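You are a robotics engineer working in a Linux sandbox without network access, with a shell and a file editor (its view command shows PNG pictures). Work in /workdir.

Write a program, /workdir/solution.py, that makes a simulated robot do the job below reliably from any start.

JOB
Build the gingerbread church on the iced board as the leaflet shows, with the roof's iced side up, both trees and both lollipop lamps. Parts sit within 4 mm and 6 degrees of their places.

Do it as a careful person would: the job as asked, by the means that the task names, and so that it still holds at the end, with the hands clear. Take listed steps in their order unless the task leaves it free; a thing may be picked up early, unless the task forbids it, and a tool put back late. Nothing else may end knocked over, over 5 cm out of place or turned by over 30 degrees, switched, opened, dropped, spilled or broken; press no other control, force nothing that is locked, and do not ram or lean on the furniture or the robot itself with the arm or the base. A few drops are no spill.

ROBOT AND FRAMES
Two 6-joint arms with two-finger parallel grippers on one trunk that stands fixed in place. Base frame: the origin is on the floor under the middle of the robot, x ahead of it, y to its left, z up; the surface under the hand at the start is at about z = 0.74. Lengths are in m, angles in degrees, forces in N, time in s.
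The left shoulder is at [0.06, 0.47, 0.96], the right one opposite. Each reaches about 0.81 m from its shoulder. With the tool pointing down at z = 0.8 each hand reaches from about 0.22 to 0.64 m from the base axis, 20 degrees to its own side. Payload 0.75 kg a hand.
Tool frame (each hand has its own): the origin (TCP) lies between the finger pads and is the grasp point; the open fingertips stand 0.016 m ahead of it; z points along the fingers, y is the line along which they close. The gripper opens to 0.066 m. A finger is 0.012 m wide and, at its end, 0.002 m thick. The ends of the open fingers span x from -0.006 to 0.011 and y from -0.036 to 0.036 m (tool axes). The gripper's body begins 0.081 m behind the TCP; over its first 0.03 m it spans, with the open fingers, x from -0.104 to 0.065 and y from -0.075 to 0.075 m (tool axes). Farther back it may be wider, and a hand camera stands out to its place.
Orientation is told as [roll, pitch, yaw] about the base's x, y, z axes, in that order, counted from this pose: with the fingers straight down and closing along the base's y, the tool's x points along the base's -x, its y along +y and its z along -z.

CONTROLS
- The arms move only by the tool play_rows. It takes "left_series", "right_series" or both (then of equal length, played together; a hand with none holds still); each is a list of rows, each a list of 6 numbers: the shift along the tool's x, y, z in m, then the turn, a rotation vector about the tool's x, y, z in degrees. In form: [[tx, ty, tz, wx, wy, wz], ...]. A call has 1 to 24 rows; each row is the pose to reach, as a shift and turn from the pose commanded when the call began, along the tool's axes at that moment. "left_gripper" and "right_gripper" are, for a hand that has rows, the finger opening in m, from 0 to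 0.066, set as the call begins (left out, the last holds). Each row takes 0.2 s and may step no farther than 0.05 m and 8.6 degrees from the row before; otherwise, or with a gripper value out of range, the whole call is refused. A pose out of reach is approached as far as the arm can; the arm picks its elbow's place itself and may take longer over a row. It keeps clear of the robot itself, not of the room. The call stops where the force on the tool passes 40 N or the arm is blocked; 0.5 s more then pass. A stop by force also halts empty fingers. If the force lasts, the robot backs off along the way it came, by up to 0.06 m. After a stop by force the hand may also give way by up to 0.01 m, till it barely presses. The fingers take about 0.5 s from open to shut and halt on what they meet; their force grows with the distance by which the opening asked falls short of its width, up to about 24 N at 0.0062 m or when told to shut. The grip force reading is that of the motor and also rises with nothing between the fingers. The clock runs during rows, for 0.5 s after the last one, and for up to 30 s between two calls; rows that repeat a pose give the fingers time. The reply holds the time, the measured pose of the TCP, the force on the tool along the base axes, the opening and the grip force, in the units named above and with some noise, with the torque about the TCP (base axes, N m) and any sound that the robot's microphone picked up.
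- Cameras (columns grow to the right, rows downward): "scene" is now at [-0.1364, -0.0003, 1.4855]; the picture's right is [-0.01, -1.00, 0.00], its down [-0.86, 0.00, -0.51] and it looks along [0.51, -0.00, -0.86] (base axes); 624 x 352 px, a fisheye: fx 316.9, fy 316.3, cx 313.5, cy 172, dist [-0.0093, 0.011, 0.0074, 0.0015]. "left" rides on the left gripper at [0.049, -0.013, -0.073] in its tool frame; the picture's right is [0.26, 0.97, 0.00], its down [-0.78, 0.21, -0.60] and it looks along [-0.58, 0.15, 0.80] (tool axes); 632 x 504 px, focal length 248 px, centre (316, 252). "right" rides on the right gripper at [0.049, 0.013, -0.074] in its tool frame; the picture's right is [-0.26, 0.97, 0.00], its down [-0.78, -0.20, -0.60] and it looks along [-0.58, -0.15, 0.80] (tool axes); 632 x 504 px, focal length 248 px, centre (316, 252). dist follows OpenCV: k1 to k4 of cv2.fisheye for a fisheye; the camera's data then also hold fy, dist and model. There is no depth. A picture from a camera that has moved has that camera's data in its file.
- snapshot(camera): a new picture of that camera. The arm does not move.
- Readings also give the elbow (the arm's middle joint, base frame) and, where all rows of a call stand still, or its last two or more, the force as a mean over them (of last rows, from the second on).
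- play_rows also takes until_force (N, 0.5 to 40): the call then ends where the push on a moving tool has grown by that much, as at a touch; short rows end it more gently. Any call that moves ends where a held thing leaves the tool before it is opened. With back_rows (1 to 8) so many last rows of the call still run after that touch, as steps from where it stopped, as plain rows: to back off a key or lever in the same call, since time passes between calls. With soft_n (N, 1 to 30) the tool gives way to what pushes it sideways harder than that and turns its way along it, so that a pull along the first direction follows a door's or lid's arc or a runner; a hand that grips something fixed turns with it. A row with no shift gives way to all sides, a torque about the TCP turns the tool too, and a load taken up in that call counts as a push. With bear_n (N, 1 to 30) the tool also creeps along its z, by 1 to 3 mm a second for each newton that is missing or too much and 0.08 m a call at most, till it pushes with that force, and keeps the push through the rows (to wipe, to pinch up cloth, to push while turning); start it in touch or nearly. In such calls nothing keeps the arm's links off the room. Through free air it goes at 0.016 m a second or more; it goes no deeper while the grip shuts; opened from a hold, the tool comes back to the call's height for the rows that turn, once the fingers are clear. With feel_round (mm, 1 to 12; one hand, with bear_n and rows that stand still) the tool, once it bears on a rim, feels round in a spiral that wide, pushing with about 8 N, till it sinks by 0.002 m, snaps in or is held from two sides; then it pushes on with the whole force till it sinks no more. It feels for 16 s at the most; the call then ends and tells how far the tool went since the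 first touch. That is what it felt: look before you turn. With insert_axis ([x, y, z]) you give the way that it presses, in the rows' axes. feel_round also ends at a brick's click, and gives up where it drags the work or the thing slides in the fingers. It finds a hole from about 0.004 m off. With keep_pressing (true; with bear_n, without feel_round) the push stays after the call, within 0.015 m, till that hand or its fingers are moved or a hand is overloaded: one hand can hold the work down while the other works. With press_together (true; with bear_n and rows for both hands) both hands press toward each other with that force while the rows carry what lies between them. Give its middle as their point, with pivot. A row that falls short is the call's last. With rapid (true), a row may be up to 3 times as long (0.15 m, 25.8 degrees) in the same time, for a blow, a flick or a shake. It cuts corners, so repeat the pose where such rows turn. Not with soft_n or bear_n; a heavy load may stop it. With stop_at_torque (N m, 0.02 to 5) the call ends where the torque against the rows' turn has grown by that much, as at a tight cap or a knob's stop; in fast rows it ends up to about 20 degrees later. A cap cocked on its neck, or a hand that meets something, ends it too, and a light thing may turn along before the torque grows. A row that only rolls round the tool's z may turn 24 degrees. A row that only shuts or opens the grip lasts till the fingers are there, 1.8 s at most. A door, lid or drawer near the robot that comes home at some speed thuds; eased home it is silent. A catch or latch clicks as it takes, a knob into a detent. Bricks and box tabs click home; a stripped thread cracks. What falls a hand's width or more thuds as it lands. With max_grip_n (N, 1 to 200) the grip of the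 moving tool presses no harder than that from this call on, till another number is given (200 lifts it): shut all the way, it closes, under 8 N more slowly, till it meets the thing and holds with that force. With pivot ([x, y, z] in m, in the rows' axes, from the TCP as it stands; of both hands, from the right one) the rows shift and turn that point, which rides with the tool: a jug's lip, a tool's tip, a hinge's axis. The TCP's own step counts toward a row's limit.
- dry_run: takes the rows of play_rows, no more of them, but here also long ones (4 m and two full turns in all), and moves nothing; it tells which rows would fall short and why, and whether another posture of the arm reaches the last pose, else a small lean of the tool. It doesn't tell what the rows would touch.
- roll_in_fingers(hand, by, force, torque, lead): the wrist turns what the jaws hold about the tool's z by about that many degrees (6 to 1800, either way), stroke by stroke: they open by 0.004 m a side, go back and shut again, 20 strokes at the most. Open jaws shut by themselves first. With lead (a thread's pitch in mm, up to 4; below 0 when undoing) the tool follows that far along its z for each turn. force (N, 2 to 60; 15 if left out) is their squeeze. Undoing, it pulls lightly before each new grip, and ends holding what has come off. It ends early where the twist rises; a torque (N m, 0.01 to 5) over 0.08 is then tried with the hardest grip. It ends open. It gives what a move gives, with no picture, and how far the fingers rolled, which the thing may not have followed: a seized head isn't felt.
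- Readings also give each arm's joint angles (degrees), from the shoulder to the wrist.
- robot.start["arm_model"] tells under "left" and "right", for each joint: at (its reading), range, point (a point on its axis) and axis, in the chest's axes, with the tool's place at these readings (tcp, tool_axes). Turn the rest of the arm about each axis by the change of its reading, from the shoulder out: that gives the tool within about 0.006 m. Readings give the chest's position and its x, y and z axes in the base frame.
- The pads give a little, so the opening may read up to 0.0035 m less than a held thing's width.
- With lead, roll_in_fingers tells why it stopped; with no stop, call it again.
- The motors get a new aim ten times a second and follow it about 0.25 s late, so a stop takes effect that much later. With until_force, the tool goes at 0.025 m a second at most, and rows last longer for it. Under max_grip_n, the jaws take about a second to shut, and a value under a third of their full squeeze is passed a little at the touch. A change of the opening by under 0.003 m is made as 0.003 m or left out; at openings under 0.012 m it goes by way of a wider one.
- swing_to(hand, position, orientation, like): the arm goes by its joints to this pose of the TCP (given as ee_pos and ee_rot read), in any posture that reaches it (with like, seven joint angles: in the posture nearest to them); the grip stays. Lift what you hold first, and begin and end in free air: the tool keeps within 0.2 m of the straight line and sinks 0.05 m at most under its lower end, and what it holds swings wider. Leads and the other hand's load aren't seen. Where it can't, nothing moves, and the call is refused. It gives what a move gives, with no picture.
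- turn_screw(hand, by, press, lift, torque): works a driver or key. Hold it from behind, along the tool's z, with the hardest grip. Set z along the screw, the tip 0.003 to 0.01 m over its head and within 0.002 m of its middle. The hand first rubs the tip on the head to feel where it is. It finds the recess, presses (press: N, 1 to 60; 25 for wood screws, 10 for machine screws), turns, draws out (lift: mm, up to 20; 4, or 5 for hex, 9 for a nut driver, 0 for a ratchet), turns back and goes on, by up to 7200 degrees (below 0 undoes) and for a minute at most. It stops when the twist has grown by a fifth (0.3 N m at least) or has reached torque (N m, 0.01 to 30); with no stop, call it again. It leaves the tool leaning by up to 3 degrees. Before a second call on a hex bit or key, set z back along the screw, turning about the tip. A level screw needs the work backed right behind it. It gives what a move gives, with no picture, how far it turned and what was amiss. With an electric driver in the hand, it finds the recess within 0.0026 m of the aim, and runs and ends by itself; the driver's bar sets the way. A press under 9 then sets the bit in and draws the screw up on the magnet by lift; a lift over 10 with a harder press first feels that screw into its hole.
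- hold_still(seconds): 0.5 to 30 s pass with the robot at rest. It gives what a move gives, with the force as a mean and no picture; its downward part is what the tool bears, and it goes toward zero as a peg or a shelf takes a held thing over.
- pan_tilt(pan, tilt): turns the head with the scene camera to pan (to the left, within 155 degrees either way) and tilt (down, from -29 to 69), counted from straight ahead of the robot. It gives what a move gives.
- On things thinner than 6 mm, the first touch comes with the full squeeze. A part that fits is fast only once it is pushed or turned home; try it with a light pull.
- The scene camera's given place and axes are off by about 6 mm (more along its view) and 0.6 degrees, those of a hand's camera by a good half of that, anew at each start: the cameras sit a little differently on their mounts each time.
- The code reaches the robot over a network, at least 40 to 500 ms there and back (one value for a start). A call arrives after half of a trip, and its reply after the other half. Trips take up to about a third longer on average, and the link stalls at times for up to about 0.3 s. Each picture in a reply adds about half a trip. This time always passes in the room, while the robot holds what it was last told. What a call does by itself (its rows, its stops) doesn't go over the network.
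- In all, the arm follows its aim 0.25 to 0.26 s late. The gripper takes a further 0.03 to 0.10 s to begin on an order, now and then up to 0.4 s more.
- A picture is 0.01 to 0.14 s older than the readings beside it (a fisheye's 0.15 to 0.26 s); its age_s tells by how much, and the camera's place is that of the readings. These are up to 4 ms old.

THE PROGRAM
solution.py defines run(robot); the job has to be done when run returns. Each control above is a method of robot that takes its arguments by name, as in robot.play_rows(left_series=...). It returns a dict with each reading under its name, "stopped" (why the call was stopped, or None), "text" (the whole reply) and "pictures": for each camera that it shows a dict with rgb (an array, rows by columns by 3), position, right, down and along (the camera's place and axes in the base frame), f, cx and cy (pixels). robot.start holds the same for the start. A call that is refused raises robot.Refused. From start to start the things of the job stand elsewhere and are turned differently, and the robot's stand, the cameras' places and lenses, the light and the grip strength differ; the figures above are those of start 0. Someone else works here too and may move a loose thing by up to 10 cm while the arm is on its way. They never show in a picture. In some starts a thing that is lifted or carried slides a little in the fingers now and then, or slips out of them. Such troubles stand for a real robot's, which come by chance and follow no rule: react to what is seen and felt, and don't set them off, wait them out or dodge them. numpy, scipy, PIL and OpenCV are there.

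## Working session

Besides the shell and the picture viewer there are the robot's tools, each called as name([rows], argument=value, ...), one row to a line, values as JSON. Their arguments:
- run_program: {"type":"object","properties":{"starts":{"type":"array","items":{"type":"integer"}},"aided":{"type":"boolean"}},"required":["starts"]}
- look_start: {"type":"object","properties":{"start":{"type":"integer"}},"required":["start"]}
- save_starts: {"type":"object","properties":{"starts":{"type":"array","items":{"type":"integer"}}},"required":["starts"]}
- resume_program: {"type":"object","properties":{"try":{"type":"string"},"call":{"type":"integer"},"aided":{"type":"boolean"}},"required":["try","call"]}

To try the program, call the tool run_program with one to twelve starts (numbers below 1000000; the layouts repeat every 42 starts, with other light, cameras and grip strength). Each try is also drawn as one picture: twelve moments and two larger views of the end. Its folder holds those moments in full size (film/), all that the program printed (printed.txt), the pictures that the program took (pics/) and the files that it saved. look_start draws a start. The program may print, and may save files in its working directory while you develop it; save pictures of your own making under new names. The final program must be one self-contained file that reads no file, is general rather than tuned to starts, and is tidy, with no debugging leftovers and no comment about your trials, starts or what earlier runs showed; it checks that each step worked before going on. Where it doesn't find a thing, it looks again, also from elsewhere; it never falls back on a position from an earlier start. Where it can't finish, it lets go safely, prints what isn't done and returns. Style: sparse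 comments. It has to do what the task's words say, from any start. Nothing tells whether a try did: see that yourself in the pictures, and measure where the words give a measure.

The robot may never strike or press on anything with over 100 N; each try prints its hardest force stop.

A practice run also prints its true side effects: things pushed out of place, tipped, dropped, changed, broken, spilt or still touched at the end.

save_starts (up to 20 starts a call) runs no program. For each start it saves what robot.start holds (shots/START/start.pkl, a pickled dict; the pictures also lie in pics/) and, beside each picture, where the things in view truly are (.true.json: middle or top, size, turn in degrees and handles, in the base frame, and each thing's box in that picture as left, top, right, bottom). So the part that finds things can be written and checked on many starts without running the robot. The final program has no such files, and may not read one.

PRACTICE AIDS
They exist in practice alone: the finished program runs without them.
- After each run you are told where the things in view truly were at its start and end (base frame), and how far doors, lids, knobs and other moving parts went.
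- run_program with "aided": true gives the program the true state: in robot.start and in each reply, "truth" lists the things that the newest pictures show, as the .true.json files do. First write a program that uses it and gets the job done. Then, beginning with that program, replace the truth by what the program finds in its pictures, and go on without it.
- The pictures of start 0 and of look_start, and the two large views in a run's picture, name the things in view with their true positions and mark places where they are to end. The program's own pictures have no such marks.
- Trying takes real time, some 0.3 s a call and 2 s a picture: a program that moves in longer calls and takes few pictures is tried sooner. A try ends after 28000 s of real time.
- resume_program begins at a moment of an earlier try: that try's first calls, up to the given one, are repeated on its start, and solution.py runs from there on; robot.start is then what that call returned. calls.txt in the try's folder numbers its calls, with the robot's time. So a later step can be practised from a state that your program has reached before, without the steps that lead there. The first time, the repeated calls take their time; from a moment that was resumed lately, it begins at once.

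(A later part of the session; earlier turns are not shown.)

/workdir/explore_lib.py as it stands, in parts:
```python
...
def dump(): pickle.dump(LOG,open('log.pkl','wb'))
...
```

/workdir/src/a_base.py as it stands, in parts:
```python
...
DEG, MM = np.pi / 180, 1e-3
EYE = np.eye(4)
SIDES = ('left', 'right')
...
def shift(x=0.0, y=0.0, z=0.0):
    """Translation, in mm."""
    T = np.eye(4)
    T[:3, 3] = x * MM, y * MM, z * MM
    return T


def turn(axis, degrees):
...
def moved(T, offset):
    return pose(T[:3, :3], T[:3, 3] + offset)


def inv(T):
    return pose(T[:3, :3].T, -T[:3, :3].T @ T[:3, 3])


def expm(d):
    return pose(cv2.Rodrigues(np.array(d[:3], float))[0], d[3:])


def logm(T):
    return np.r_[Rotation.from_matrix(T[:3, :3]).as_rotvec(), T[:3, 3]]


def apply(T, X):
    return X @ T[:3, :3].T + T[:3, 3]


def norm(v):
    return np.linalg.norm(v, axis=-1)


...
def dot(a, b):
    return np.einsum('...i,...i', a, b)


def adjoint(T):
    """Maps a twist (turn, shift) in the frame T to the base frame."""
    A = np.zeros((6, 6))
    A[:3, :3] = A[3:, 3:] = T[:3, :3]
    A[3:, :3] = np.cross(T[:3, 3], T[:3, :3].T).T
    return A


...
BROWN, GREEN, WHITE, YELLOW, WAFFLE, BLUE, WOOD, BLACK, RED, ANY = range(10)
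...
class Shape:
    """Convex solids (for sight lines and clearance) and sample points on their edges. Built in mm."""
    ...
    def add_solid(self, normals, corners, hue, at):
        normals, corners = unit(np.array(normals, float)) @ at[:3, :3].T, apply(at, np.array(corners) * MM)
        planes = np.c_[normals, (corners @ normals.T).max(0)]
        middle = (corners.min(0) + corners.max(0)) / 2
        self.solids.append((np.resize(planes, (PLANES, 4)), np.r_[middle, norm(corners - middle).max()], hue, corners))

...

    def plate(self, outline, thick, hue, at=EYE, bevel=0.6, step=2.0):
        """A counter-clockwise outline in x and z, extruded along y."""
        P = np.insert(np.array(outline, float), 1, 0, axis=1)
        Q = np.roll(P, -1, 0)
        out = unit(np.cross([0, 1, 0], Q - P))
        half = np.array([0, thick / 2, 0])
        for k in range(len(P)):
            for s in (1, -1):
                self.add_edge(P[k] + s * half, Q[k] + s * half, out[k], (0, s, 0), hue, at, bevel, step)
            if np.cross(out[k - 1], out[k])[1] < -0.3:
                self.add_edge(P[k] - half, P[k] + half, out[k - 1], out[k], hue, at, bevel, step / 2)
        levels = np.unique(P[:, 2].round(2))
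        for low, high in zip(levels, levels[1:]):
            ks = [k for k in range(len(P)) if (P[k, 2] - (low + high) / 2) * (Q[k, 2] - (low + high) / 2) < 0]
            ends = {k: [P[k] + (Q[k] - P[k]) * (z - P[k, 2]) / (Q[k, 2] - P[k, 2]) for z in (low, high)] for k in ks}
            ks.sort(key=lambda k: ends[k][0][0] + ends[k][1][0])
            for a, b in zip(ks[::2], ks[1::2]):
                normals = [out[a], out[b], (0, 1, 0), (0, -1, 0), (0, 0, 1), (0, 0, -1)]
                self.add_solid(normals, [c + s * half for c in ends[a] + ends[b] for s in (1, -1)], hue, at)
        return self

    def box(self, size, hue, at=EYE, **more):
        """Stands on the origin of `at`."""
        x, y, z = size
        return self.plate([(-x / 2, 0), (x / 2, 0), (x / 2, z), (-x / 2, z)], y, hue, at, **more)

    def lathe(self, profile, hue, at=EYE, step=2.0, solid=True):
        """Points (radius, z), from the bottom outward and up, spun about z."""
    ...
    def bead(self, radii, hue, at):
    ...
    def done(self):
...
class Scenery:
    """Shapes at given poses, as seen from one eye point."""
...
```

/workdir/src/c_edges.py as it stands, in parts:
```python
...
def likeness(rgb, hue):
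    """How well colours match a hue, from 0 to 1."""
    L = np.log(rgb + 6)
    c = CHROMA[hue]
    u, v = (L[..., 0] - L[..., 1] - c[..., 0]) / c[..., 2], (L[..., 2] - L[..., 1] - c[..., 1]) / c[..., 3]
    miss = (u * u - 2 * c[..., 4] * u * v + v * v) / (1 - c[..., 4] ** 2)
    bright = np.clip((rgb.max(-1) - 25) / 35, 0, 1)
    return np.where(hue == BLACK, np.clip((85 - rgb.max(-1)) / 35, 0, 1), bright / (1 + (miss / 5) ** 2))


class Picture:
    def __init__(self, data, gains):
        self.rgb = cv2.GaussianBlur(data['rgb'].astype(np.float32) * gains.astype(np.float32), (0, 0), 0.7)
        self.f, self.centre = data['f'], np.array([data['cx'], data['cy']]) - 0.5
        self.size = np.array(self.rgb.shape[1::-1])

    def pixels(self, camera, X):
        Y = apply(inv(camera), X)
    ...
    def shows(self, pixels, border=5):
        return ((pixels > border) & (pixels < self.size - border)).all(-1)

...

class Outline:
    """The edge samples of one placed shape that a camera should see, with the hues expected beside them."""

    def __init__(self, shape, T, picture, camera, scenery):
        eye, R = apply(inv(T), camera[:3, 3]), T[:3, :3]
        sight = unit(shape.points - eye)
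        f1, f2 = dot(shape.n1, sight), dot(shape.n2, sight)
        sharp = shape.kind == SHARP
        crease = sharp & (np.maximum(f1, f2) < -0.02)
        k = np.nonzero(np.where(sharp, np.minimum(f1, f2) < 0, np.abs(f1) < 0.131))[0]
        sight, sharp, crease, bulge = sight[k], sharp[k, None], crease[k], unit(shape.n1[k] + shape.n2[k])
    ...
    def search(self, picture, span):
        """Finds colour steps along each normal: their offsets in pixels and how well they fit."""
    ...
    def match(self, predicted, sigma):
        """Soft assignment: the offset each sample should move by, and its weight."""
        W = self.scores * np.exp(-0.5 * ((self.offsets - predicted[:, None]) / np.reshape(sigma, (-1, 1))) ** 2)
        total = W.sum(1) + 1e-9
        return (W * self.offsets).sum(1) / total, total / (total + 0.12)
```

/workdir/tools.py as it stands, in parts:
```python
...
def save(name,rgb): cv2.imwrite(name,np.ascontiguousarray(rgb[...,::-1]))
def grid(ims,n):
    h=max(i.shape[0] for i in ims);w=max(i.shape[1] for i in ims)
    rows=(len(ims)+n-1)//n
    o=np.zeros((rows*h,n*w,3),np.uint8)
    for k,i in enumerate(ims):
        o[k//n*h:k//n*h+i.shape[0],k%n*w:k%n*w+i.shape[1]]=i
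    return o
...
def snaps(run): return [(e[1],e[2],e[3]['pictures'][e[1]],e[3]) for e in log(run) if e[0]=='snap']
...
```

View /workdir/tmp/a.png

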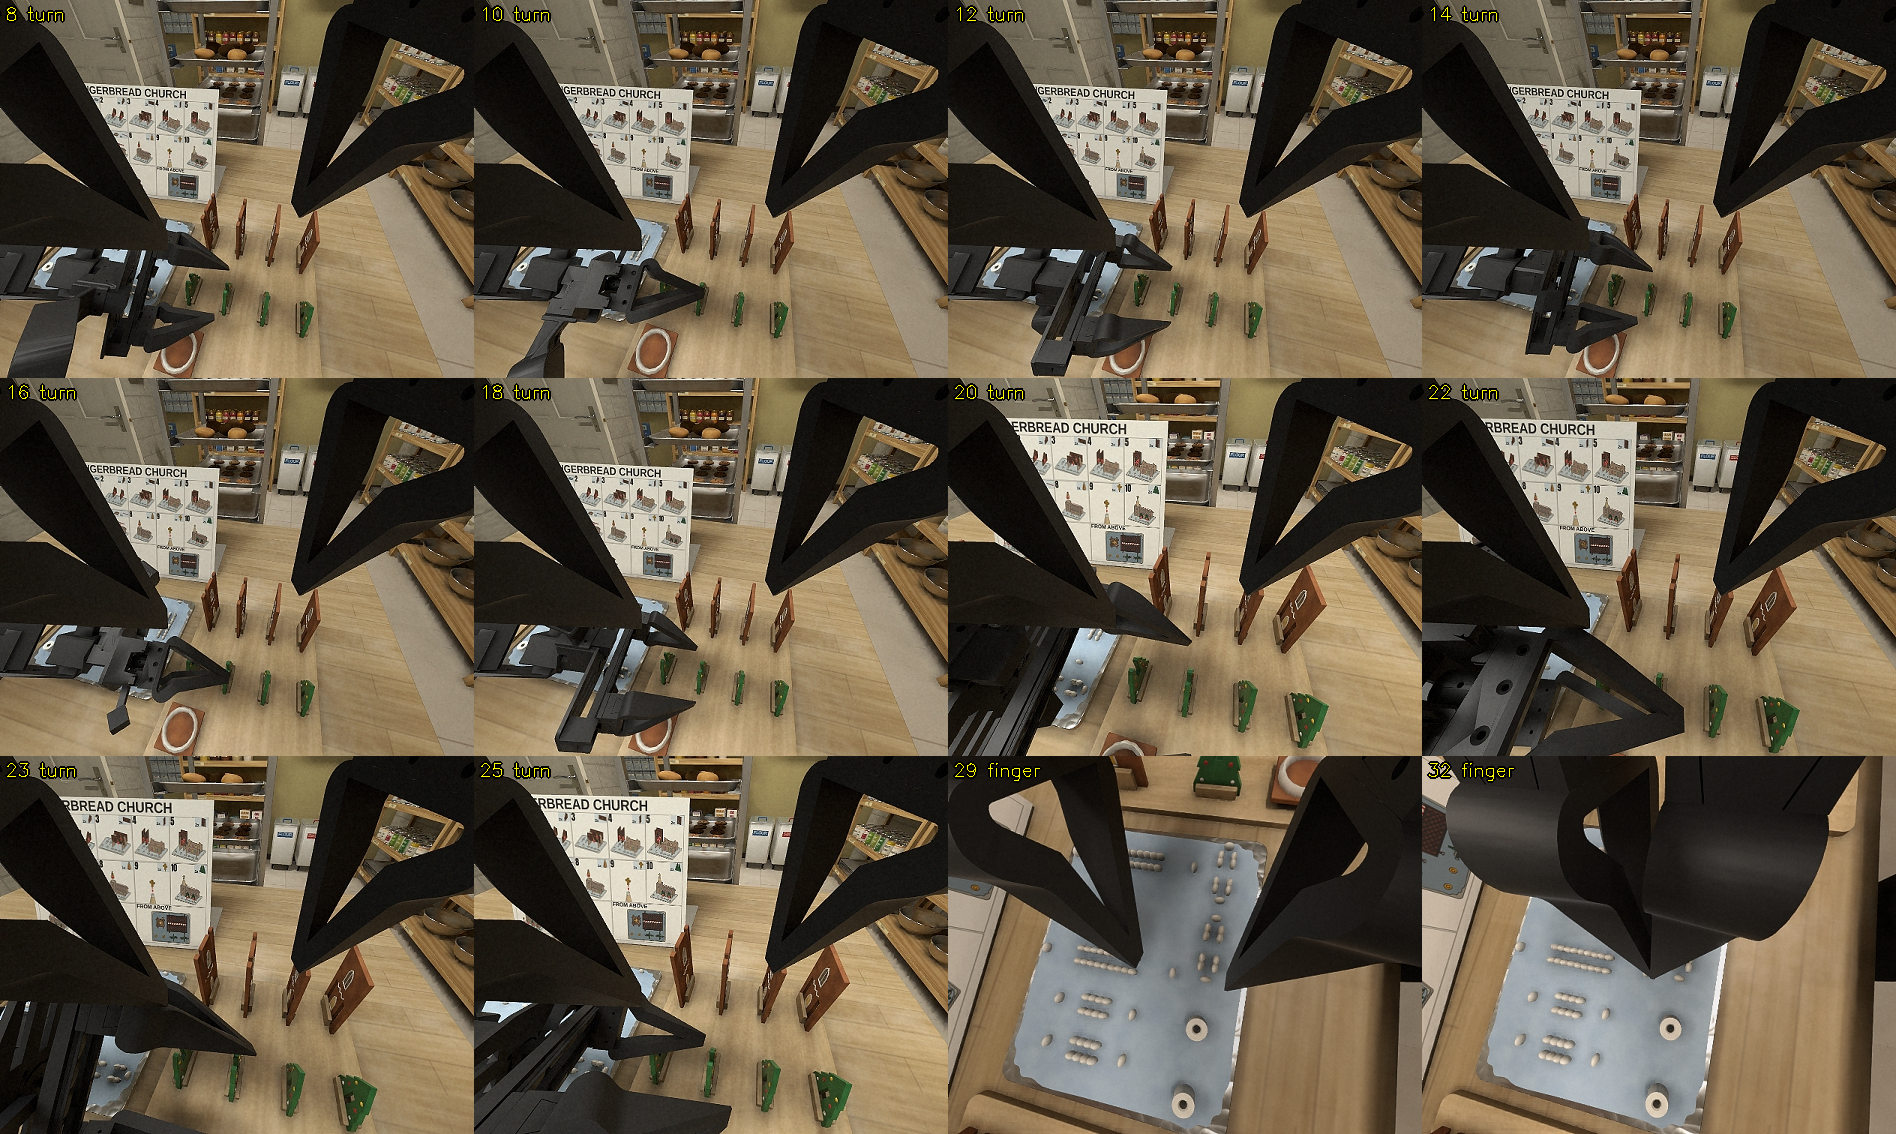

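```bash
cd /workdir; cat > src/b_shapes.py <<'EOF'


# ---------------------------------------------------------------- the kit (mm; plates stand on their origin, along x)

def mirrored(half):
    return half + [(-x, z) for x, z in half[::-1] if x]


def cookie(half, hue=BROWN):
    return Shape().plate(mirrored(half), 5.85, hue).done()


TIERS = [(25.9, 0), (25.9, 9.5), (18, 26), (21.8, 26), (13.4, 44), (16.4, 44)]
GABLE_U, NAVE_U, TOWER_U, AXIS_V = (-8.9, 101.1), 46.1, -73.9, 31.3
TREE_U, LAMP_U, FRONT_V = (21.1, 99.1), (-108.9, -50.9), -66.7
RACK_PITCH = (0, 66, 134, 200)


def board_shape():
    s = Shape().box((280, 215, 8), BLUE, shift(z=-8))
    s.samples = []
    channels = [(shift(u, AXIS_V) @ turn('z', 90), np.arange(-4, 5) * 7.08, 66.7) for u in GABLE_U]
    channels += [(shift(TOWER_U + u, AXIS_V) @ turn('z', 90), np.arange(-1.5, 2) * 6.9, 37.75) for u in (-20, 20)]
    channels += [(shift(u, FRONT_V), (-18.3, -10.7, 10.7, 18.3), 29.7) for u in TREE_U]
    for (at, beads, stop), e in itertools.product(channels, (1, -1)):
        s.bead((3.1, 5.15, 6), WHITE, at @ shift(e * stop, 0, 3.9))
        for x in beads:
            s.bead((4.67, 3.14, 6.1), WHITE, at @ shift(x, e * 6.6, 3.7))
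    for u in LAMP_U:
        s.lathe([(9, 0), (9, 14.6), (4, 14.6)], WHITE, shift(u, FRONT_V))
    return s.done()


def tray_shape(x0, x1, y0, y1, racks, holders, cradles=()):
    s = Shape().box((x1 - x0, y1 - y0, 8), WOOD, shift((x0 + x1) / 2, (y0 + y1) / 2, -8), step=6)
    for (x, y, height), e in itertools.product(racks, (1, -1)):
        s.box((44.5, 5.6, height), WOOD, shift(x, y + e * 6.6), step=3)
    for x, y, radius, height in holders:
        s.lathe([(radius, 0), (radius, height), (4, height)], WOOD, shift(x, y))
    for x, y in cradles:
        s.box((8, 24, 12), WOOD, shift(x, y), step=30)
    return s.done()


def cap_shape():
    s = Shape().box((58, 58, 5), BROWN).box((32, 32, 6), BROWN, shift(z=-6))
    a = np.linspace(-45, 225, 19) * DEG
    s.lathe(np.c_[23.5 + 3.3 * np.cos(a), 8.3 + 4.7 * np.sin(a)], WHITE, solid=False)
    for k in range(12):
        corners = list(itertools.product((-2.2, 2.2), (-6, 6), (5, 11)))
        s.add_solid(np.r_[np.eye(3), -np.eye(3)], corners, WHITE, turn('z', 30 * k) @ shift(23.2))
    return s.done()


SHAPES = {
    'gable': cookie([(63, 0), (63, 61.7), (60.5, 64.2), (54.3, 57.6), (43.7, 68), (43.7, 33.6), (36.3, 33.6), (36.3, 75.5),
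                     (0, 111.8)]),
    'nave wall': cookie([(51.3, 0), (51.3, 34.5), (58.7, 34.5), (58.7, 0), (69.9, 0), (69.9, 65.8)]),
    'lower tower wall': cookie([(33.9, 0), (33.9, 124.9), (23.7, 124.9), (23.7, 62), (16.3, 62), (16.3, 124.9)]),
    'upper tower wall': cookie([(16.3, 0), (16.3, 63), (23.7, 63), (23.7, 0), (33.9, 0), (33.9, 124.9)]),
    'roof panel': cookie([(72.9, 0), (72.9, 73.9)]),
    'lower tree half': cookie(TIERS + [(8, 61.7), (3.7, 61.7), (3.7, 33.6)], GREEN),
    'upper tree half': cookie([(3.7, 34.5), (3.7, 0)] + TIERS + [(0, 73.7)], GREEN),
    'cap': cap_shape(),
    'candy cane': Shape().lathe([(0, -65), (5.9, -65), (5.9, 65), (0, 65)], RED, turn('y', 90)).done(),
    'spire': Shape().lathe([(0, 0), (19.6, 0), (19.6, 12.5), (8.8, 67.5)], WAFFLE)
                    .lathe([(0, 67.5), (8.5, 67.5), (8.5, 80.5), (4, 80.5)], WHITE).done(),
    'cross': Shape().plate(mirrored([(4.1, 0), (4.1, 19.3), (13.8, 19.3), (13.8, 27.6), (4.1, 27.6), (4.1, 37.7)]), 6.3,
                           YELLOW, step=1.5).done(),
    'lollipop': Shape().lathe([(0, 0), (2.05, 0), (2.05, 48)], WHITE)
                       .lathe([(0, 48), (4.9, 48), (8.9, 52), (8.9, 64), (4, 69), (0, 69)], YELLOW, step=1.5).done(),
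    'board': board_shape(),
    'left tray': tray_shape(-259, 79.6, -30, 230, [(0, y, 11.3) for y in RACK_PITCH] + [(-170, y, 11.3) for y in (134, 200)],
                            [(-210, 0, 10, 20), (-145, 0, 10, 20)], [(-215, 66), (-125, 66)]),
    'right tray': tray_shape(-284.6, 44.6, -230, 30, [(x, -y, h) for y in RACK_PITCH for x, h in ((0, 20.3), (-115, 11.4))],
                             [(-230, -185, 9.5, 12)]),
}
EOF
sed -i 's/def plate(self, outline, thick, hue, at=EYE, bevel=0.6/def plate(self, outline, thick, hue, at=EYE, bevel=0.4/' src/a_base.py
cat > src/d_kin.py <<'EOF'


# ---------------------------------------------------------------- arm kinematics

SHOULDER = {'left': np.array([0.06, 0.47, 0.96]), 'right': np.array([0.06, -0.47, 0.96])}
READING_SIGN = {'left': np.array([-1, 1, 1, -1, 1, -1]), 'right': np.ones(6)}
LOWEST, HIGHEST = np.array([-150, -95, 20, -168, 12, -168]) * DEG, np.array([150, 66, 172, 168, 121, 168]) * DEG
UPPER_ARM, BEND, FOREARM, WRIST = np.hypot(0.05955, 0.3), np.arctan2(0.05955, 0.3), 0.3, 0.1997
DOWN = np.diag([-1.0, 1, -1, 1])


def links(side, q):
    """The frame of each joint; the last one is the tool."""
    a = q / DEG
    waist = moved(turn('z', a[0]), SHOULDER[side])
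    shoulder = waist @ turn('y', a[1])
    elbow = shoulder @ shift(59.55, 0, 300) @ turn('y', a[2])
    roll = elbow @ shift(z=FOREARM / MM) @ turn('z', a[3])
    wrist = roll @ turn('y', a[4])
    return waist, shoulder, elbow, roll, wrist, wrist @ turn('z', a[5]) @ shift(z=WRIST / MM)


def forward(side, q):
    return links(side, q)[-1]


def joint_twists(side, q):
    return np.array([adjoint(T)[:, k] for T, k in zip(links(side, q), (2, 1, 1, 2, 1, 2))]).T


def inverse(side, T):
    """Joint angles for tool poses (any leading shape), and the margin in degrees to the nearest limit."""
    w = T[..., :3, 3] - WRIST * T[..., :3, 2] - SHOULDER[side]
    waist = np.arctan2(w[..., 1], w[..., 0])
    cosine = (dot(w, w) - UPPER_ARM ** 2 - FOREARM ** 2) / (2 * UPPER_ARM * FOREARM)
    fold = np.arccos(np.clip(cosine, -1, 1))
    slope = np.arctan2(norm(w[..., :2]), w[..., 2]) - np.arctan2(FOREARM * np.sin(fold), UPPER_ARM + FOREARM * np.cos(fold))
    c, s, cp, sp = np.cos(waist), np.sin(waist), np.cos(slope + fold), np.sin(slope + fold)
    M = np.stack([c * cp, s * cp, -sp, -s, c, 0 * c, c * sp, s * sp, cp], -1).reshape(c.shape + (3, 3)) @ T[..., :3, :3]
    q = np.stack([waist, slope - BEND, fold + BEND, np.arctan2(M[..., 1, 2], M[..., 0, 2]),
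                  np.arccos(np.clip(M[..., 2, 2], -1, 1)), np.arctan2(M[..., 2, 1], -M[..., 2, 0])], -1)
    return q, np.minimum(q - LOWEST, HIGHEST - q).min(-1) / DEG - 100 * np.maximum(cosine - 1, 0)


def read_tool(reply, side):
    roll, pitch, yaw = reply[side + '_ee_rot']
    return moved(turn('z', yaw) @ turn('y', pitch) @ turn('x', roll) @ DOWN, reply[side + '_ee_pos'])


def read_camera(data):
    u, _, v = np.linalg.svd(np.array([data['right'], data['down'], data['along']]).T)
    return pose(u @ v, data['position'])
EOF
cat > src/e_world.py <<'EOF'


# ---------------------------------------------------------------- the estimate of where everything is

def spread(degrees, mm):
    return np.r_[np.ones(3) * degrees * DEG, np.ones(3) * mm * MM]


def level(degrees, mm, tilt=0.05, height=0.1):
    """The spread of a thing that rests on a level top."""
    return spread((tilt, tilt, degrees), (mm, mm, height))


class Body:
    """Something with a pose relative to its parent, and six places in the world's covariance."""

    def __init__(self, world, kind, parent, local, sigma, shape=None):
        self.kind, self.parent, self.local, self.shape = kind, parent, local, shape or SHAPES.get(kind)
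        self.slot = slice(6 * len(world.bodies), 6 * len(world.bodies) + 6)
        self.known, self.fit, self.seen = True, 0.0, 0
        world.bodies.append(self)
        world.P = np.pad(world.P, (0, 6))
        world.loosen(self, sigma)

    @property
    def pose(self):
        return self.parent.pose @ self.local if self.parent else self.local

    def twists(self):
        return adjoint(self.pose)

    def nudged(self, local, step):
        return local @ expm(step)


class Joints(Body):
    """The tool pose as read, corrected by an offset per joint (kept in `local`)."""

    def __init__(self, world, side):
        super().__init__(world, 'joints', None, np.zeros(6), np.array([0.7, 0.7, 0.7, 2.5, 2.5, 2.5]) * DEG)
        self.side, self.q = side, np.zeros(6)

    @property
    def pose(self):
        return forward(self.side, self.q + self.local)

    def twists(self):
        return joint_twists(self.side, self.q + self.local)

    def nudged(self, local, step):
        return local + step


class World:
    """A Kalman filter over all poses, updated by fitting the shapes' edges to pictures."""

    MODEL_ERROR = spread(0.08, 0.12)

    def __init__(self):
        self.bodies, self.P = [], np.zeros((0, 0))

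    def loosen(self, body, sigma):
        self.P[body.slot, body.slot] += np.diag(sigma ** 2)

    def attach(self, body, parent, T, sigma):
        """Forgets what was known of the body and puts it at the pose T."""
        body.parent, body.local, body.known = parent, inv(parent.pose) @ T if parent else T, True
        self.P[body.slot], self.P[:, body.slot] = 0, 0
        self.loosen(body, sigma)

    def fade(self, body, keep, sigma):
        body.local = expm(keep * logm(body.local))
        self.P[body.slot] *= keep
        self.P[:, body.slot] *= keep
        self.loosen(body, sigma * np.sqrt(1 - keep ** 2))

    def jacobian(self, body):
        J = np.zeros((6, len(self.P)))
        while body:
            J[:, body.slot], body = body.twists(), body.parent
        return J

    def covariance(self, body, seen_from):
        """Of the body's pose relative to another body, in its own axes."""
        J = adjoint(inv(body.pose)) @ (self.jacobian(body) - self.jacobian(seen_from))
        return J @ self.P @ J.T

    def placed(self, without=()):
        return [(b.shape, b.pose) for b in self.bodies if b.shape and b.known and b not in without]

    def outlines(self, picture, camera, bodies, span):
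        eye = camera.pose
        scenery = Scenery(self.placed(), eye[:3, 3])
        found = {b: Outline(b.shape, b.pose, picture, eye, scenery) for b in bodies}
        found = {b: o for b, o in found.items() if len(o.hue) >= 10}
        for o in found.values():
            o.search(picture, span)
        return found

    def update(self, picture, camera, bodies, spans=(7, 3), guess=None):
        """Fits the bodies' edges; `guess` is a first step for the whole state. Returns the outlines used."""
        before = [b.local for b in self.bodies]
        step, P, found = np.zeros(len(self.P)) if guess is None else guess, self.P, {}
        for span in spans:
            self.restore(before, step)
            found = self.outlines(picture, camera, bodies, span)
            if not found:
                break
            G = np.concatenate([self.jacobian(b) - self.jacobian(camera) for b in found])
            prior, start = G @ self.P @ G.T, (G @ step).reshape(-1, 6)
            blocks = [slice(6 * k, 6 * k + 6) for k in range(len(found))]
            widths = []
            for (b, o), k in zip(found.items(), blocks):
                A = adjoint(moved(EYE, apply(b.pose, b.shape.middle))) * self.MODEL_ERROR
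                prior[k, k] += A @ A.T
                widths.append(np.clip(1.5 * np.sqrt(dot(o.jacobian @ prior[k, k], o.jacobian)), 0.9, span / 2))
            twist = start
            for relax in (1, 1, 0.7, 0.5, 0.35, 0.2, 0) if span > 3 else (1, 0.5, 0, 0):
                H, g = np.zeros_like(prior), np.zeros(len(prior))
                for (b, o), k, width, t, t0 in zip(found.items(), blocks, widths, twist, start):
                    sigma = 0.9 + relax * (width - 0.9)
                    target, o.weight = o.match(o.jacobian @ (t - t0), sigma)
                    weighted = o.jacobian.T * (o.weight * np.where(o.crease, 0.3, 1) / sigma ** 2)
                    H[k, k], g[k] = weighted @ o.jacobian, weighted @ (target + o.jacobian @ t0)
                gain = np.linalg.solve(np.eye(len(g)) + H @ prior, np.c_[g, H])
                twist = (prior @ gain[:, 0]).reshape(-1, 6)
            PG = self.P @ G.T
            step, P = PG @ gain[:, 0], self.P - PG @ gain[:, 1:] @ PG.T
        self.restore(before, step)
        self.P = (P + P.T) / 2
        for b in bodies:
            b.fit, b.seen = (found[b].quality(), len(found[b].hue)) if b in found else (0.0, 0)
        return found

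    def restore(self, locals_, step):
        for b, local in zip(self.bodies, locals_):
            b.local = b.nudged(local, step[b.slot])

    def coarse_step(self, picture, camera, body):
        """Draws poses from the body's spread, homes in on those whose outline has its hue inside only."""
        eye, T, rng = camera.pose, body.pose, np.random.default_rng(0)
        o = Outline(body.shape, T, picture, eye, Scenery(self.placed(), eye[:3, 3]))
        k = np.nonzero(o.behind != o.hue)[0]
        if len(k) < 10:
            return None
        k = rng.permutation(k)[:220]
        C = self.covariance(body, camera) + 1e-12 * np.eye(6)
        root, X = np.linalg.cholesky(C), apply(inv(T), o.X[k])
        best = np.zeros((1, 6))
        for scale, blur, count in ((1.2, 2.5, 1500), (0.4, 2.5, 600), (0.25, 1.5, 600), (0.12, 1.5, 400), (0.06, 1, 300)):
            z = np.r_[best, best[rng.integers(len(best), size=count)] + scale * rng.standard_normal((count, 6))]
            d = z @ root.T
            pixels = picture.pixels(inv(T) @ eye, X + np.cross(d[:, None, :3], X) + d[:, None, 3:])
            out = (1 + 0.6 * blur) * o.normal[k]
            score = picture.hue_at(pixels - out, o.hue[k], blur) - picture.hue_at(pixels + out, o.hue[k], blur)
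            best = z[np.argsort(0.002 * dot(z, z) - score.mean(1))[:12]]
        J = adjoint(inv(T)) @ (self.jacobian(body) - self.jacobian(camera))
        return self.P @ J.T @ np.linalg.solve(C, root @ best[0])
EOF
python3 - <<'EOF'
p='/workdir/src/c_edges.py';s=open(p).read()
s=s.replace("""    bright = np.clip((rgb.max(-1) - 25) / 35, 0, 1)
    return np.where(hue == BLACK, np.clip((85 - rgb.max(-1)) / 35, 0, 1), bright / (1 + (miss / 5) ** 2))
""","""    top = np.maximum(np.maximum(rgb[..., 0], rgb[..., 1]), rgb[..., 2])
    like = np.where(hue == BLACK, np.clip((85 - top) / 35, 0, 1), np.clip((top - 25) / 35, 0, 1) / (1 + (miss / 5) ** 2))
    return np.maximum(like, (hue == RED) * likeness(rgb, WHITE)) if np.any(hue == RED) else like
""")
s=s.replace("""        self.size = np.array(self.rgb.shape[1::-1])
""","""        self.size = np.array(self.rgb.shape[1::-1])
        self.maps = {}
""")
s=s.replace("""

class Outline:""","""
    def hue_at(self, pixels, hues, blur):
        \"\"\"Likeness to the hues (one per column) at the pixels, from blurred maps.\"\"\"
        result = np.zeros(pixels.shape[:2], np.float32)
        for hue in set(hues.tolist()):
            if hue not in self.maps:
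                self.maps[hue] = likeness(self.rgb, hue).astype(np.float32)
            if (hue, blur) not in self.maps:
                self.maps[hue, blur] = cv2.GaussianBlur(self.maps[hue], (0, 0), blur)
            at = np.ascontiguousarray(pixels[:, hues == hue], np.float32)
            result[:, hues == hue] = cv2.remap(self.maps[hue, blur], at, None, cv2.INTER_LINEAR)
        return result


class Outline:""")
s+="""
    def quality(self):
        \"\"\"How much of the outline was found, from 0 to 1.\"\"\"
        return np.average(self.weight, weights=np.where(self.behind == self.hue, 0.25, 1))
"""
open(p,'w').write(s)
EOF
cat > cal.py <<'EOF'
import sys,pickle,time
for f in ('a_base','b_shapes','c_edges','d_kin','e_world'): exec(compile(open(f'/workdir/src/{f}.py').read(),f,'exec'))
from tools import snaps,save,grid,label,log,start
np.set_printoptions(suppress=True,linewidth=200,precision=2)
def draw(pic,found,scale=1):
    im=cv2.resize(np.clip(pic.rgb,0,255).astype(np.uint8),None,fx=scale,fy=scale,interpolation=cv2.INTER_CUBIC)
    for o in found.values():
        for p,ww in zip(o.pixels,o.weight): cv2.circle(im,tuple((((p+.5)*scale-.5)*16).round().astype(int)),6*scale,(0,255,255) if ww>.4 else (255,0,255),-1,cv2.LINE_AA,4)
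    return im[::-1,::-1]
def setup():
    W=World();st=start(35);A={}
    for s in SIDES:
        j=Joints(W,s);t=Body(W,'tool',j,EYE,spread(.06,.35));m=inv(read_tool(st,s))@read_camera(st['pictures'][s]);c=Body(W,'camera',t,m,spread(.6,4));A[s]=(j,t,c,m)
    b=Body(W,'board',None,shift(409,140,748)@turn('z',-90),level(1,2))
    return W,A,b
def feed(W,A,bodies,S,ims=None):
    for side,tag,data,r in S:
        j,t,c,m=A[side];j.q=inverse(side,read_camera(data)@inv(m))[0];W.fade(t,0,spread(.06,.35))
        pic=Picture(data,np.ones(3));t0=time.time();g=W.coarse_step(pic,c,bodies[0]);t1=time.time();f=W.update(pic,c,bodies,guess=g)
        print(side,'fit %.2f %d'%(bodies[0].fit,bodies[0].seen),j.local/DEG,logm(inv(m)@c.local)/spread(1,1),logm(t.local)/spread(1,1),'%.2f %.2f'%(t1-t0,time.time()-t1))
        if ims is not None: ims.append(draw(pic,f))
if __name__=='__main__':
    W,A,b=setup();ims=[]
    S=snaps('014_start35')[:8];S2=snaps('006_start35');feed(W,A,[b],S+S2[:12]+[S2[i] for i in (43,44,38,35)],ims);print(b.pose)
    save('tmp/a.png',grid(ims[:8],4))
EOF
OMP_NUM_THREADS=1 python3 cal.py
```

```text
left fit 0.52 817 [ 0.05  0.43  0.07 -1.64 -1.32  1.53] [-0.02 -0.17 -0.04  1.03 -0.13  2.08] [ 0.   -0.    0.   -0.01  0.01  0.01] 0.72 0.04
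left fit 0.58 896 [ 0.23  0.22 -0.27 -1.66 -0.81  1.41] [-0.   -0.19 -0.03 -0.61 -2.7   4.62] [ 0.   -0.01 -0.02 -0.01  0.01  0.11] 0.34 0.04
left fit 0.56 829 [ 0.33  0.03 -0.19 -1.84 -0.96  2.15] [ 0.31 -0.16  0.07 -0.66 -2.09  6.36] [-0.01  0.03  0.01 -0.05  0.24 -0.06] 0.20 0.03
left fit 0.55 648 [ 0.35  0.08 -0.17 -1.83 -1.    2.14] [ 0.23 -0.16  0.06 -0.72 -2.24  5.82] [-0.   -0.01  0.    0.22 -0.04  0.32] 0.28 0.04
right fit 0.67 749 [ 0.05  0.58 -0.12 -2.2   0.79  0.43] [ 0.39 -0.15 -0.1   0.55  4.07  5.1 ] [ 0.    0.01  0.   -0.05 -0.01  0.01] 0.22 0.03
right fit 0.68 750 [ 0.08  0.66 -0.29 -2.1   1.4   0.38] [-0.28 -0.25 -0.18  0.07  3.    5.32] [ 0.01 -0.01 -0.    0.1   0.01  0.18] 0.22 0.03
right fit 0.71 617 [ 0.14  0.59 -0.41 -2.09  1.51  0.28] [-0.19 -0.28 -0.17 -0.76  2.32  6.29] [ 0.   -0.   -0.01 -0.07  0.01 -0.05] 0.24 0.03
right fit 0.66 773 [ 0.12  0.73 -0.69 -2.08  1.63  0.18] [-0.12 -0.22 -0.16 -1.16  2.26  6.27] [-0.01  0.03  0.01  0.14  0.12  0.02] 0.22 0.03
left fit 0.54 882 [ 0.2   0.14 -0.25 -1.84 -0.97  1.87] [ 0.27 -0.11  0.09 -0.99 -2.1   5.73] [-0.    0.03 -0.   -0.06  0.02 -0.15] 0.21 0.04
left fit 0.58 851 [ 0.2   0.15 -0.3  -1.84 -0.94  1.85] [ 0.26 -0.11  0.09 -0.97 -2.22  5.87] [ 0.01 -0.02 -0.01 -0.25  0.02  0.14] 0.38 0.04
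left fit 0.48 432 [ 0.21  0.27 -0.42 -1.8  -0.9   2.07] [ 0.25 -0.14  0.07 -0.8  -2.04  5.67] [-0.01  0.02  0.02  0.29 -0.18  0.26] 0.19 0.02
left fit 0.36 777 [ 0.21  0.2  -0.32 -1.81 -0.96  2.05] [ 0.21 -0.15  0.06 -0.77 -2.27  5.71] [ 0.01 -0.04 -0.01  0.29 -0.02  0.05] 0.18 0.03
left fit 0.55 825 [ 0.19  0.21 -0.34 -1.79 -0.98  1.94] [ 0.17 -0.14  0.05 -0.75 -2.44  5.67] [ 0.01 -0.05 -0.01  0.21 -0.04  0.05] 0.20 0.04
left fit 0.44 403 [ 0.19  0.21 -0.34 -1.78 -0.98  1.93] [ 0.17 -0.14  0.06 -0.77 -2.46  5.68] [-0.   -0.01  0.02  0.02 -0.02 -0.01] 0.18 0.03
left fit 0.64 243 [ 0.19  0.19 -0.33 -1.78 -0.98  1.93] [ 0.16 -0.14  0.06 -0.78 -2.52  5.74] [ 0.   -0.02 -0.02 -0.06 -0.01  0.04] 0.18 0.02
left fit 0.53 463 [ 0.19  0.21 -0.34 -1.78 -0.98  1.93] [ 0.15 -0.15  0.05 -0.75 -2.5   5.68] [ 0.01 -0.   -0.01  0.1  -0.03  0.07] 0.28 0.03
left fit 0.58 613 [ 0.21  0.18 -0.26 -1.84 -1.05  1.98] [ 0.17 -0.12  0.09 -0.93 -2.44  5.61] [-0.01  0.01 -0.    0.2  -0.01  0.23] 0.18 0.03
left fit 0.64 452 [ 0.22  0.18 -0.26 -1.85 -1.04  1.99] [ 0.15 -0.12  0.09 -0.92 -2.48  5.55] [-0.01 -0.    0.    0.12  0.05  0.17] 0.18 0.03
left fit 0.59 677 [ 0.22  0.14 -0.23 -1.83 -1.06  1.99] [ 0.18 -0.12  0.08 -0.96 -2.6   5.72] [ 0.04  0.02  0.01 -0.09 -0.25  0.13] 0.18 0.03
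left fit 0.61 520 [ 0.22  0.15 -0.23 -1.83 -1.06  1.98] [ 0.16 -0.12  0.08 -0.99 -2.58  5.61] [ 0.01 -0.02 -0.01  0.03 -0.06 -0.09] 0.18 0.03
right fit 0.64 789 [ 0.14  0.68 -0.65 -2.12  1.6   0.28] [-0.18 -0.3  -0.21 -0.87  1.81  6.48] [ 0.04 -0.04 -0.01 -0.15 -0.08  0.01] 0.18 0.03
right fit 0.67 757 [ 0.14  0.65 -0.65 -2.13  1.59  0.25] [-0.16 -0.3  -0.21 -0.8   1.7   6.75] [ 0.01 -0.02 -0.02 -0.21  0.04 -0.  ] 0.22 0.03
right fit 0.57 582 [ 0.19  0.56 -0.53 -2.15  1.57  0.36] [-0.22 -0.31 -0.2  -1.13  1.34  6.91] [ 0.01 -0.04  0.02  0.16 -0.23 -0.17] 0.17 0.03
right fit 0.37 416 [ 0.17  0.55 -0.53 -2.13  1.56  0.33] [-0.2  -0.3  -0.2  -1.12  1.23  6.96] [-0.02  0.    0.    0.06  0.1  -0.03] 0.27 0.02
[[-0.    1.   -0.    0.41]
 [-1.   -0.   -0.    0.14]
 [-0.    0.    1.    0.75]
 [ 0.    0.    0.    1.  ]]
```

```bash
cd /workdir; cat > carve.py <<'EOF'
from cal import *
import io,contextlib
W,A,b=setup();S=snaps('014_start35');S2=snaps('006_start35')
with contextlib.redirect_stdout(io.StringIO()): feed(W,A,[b],S[:8]+S2[:12]+[S2[i] for i in (43,44,38,35)]+S[28:30])
views=[];own=[];last={}
for e in log('014_start35'):
    if e[0]=='move': last[e[1]]=e[3]
    elif e[2] in('turn','finger'):
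        d=e[3]['pictures'][e[1]];j,t,c,m=A[e[1]];j.q=inverse(e[1],read_camera(d)@inv(m))[0];t.local=EYE
        if e[2]=='turn':
            jl=A['left'][0];jl.q=inverse('left',read_tool(last['left'],'left'))[0];views.append((d,inv(jl.pose)@c.pose))
        else: own.append((d,c.local,last['left']['left_opening']))
for e in log('006_start35'):
    if e[0]=='move': last[e[1]]=e[3]
    elif e[1]=='right' and 'fing' in e[2]: own.append((e[3]['pictures']['right'],A['right'][2].local,last['right']['right_opening']))
pickle.dump((views,own),open('tmp/grip.pkl','wb'));print([o[2] for o in own])
ax=[np.arange(-140,90,2.),np.arange(-110,111,2.),np.arange(-260,26,2.)];G=np.stack(np.meshgrid(*ax,indexing='ij'),-1).astype('f')*MM
X=G.reshape(-1,3);cnt=np.zeros(len(X),int);seen=np.zeros(len(X),int)
for d,C in views+[own[0][:2]]*2:
    pic=Picture(d,np.ones(3));rgb=pic.rgb;light=(rgb.max(2)>105)|(np.ptp(rgb,axis=2)>24)
    p=pic.pixels(C,X).round().astype(int);ok=pic.shows(p,1)&(apply(inv(C),X)[:,2]>.02);cnt[ok]+=light[p[ok,1],p[ok,0]];seen+=ok
V=((cnt<2)&(seen>5)).reshape(G.shape[:3]);np.save('tmp/V.npy',V)
ims=[]
for a,(u,v) in ((0,(1,2)),(1,(0,2))):
    im=cv2.resize((255-np.minimum(V.sum(a)*8+V.any(a)*60,255)).astype(np.uint8),None,fx=7,fy=7,interpolation=0);im=np.dstack([im]*3)
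    for z in range(-260,21,20):
        x=int((z-ax[2][0]+1)*3.5);cv2.line(im,(x,0),(x,999),(255,0,0),1);cv2.putText(im,str(z),(x,12),0,.45,(0,0,255))
    for w in range(-140,111,20):
        y=int((w-ax[u][0]+1)*3.5);cv2.line(im,(0,y),(1200,y),(255,0,0),1);cv2.putText(im,'xy'[u]+str(w),(0,y),0,.45,(0,0,255))
    ims.append(im)
save('tmp/a.png',grid(ims,2))
EOF
OMP_NUM_THREADS=1 python3 carve.py
```

```text
[0.0661, 0.045, 0.0301, 0.018, 0.0]
```

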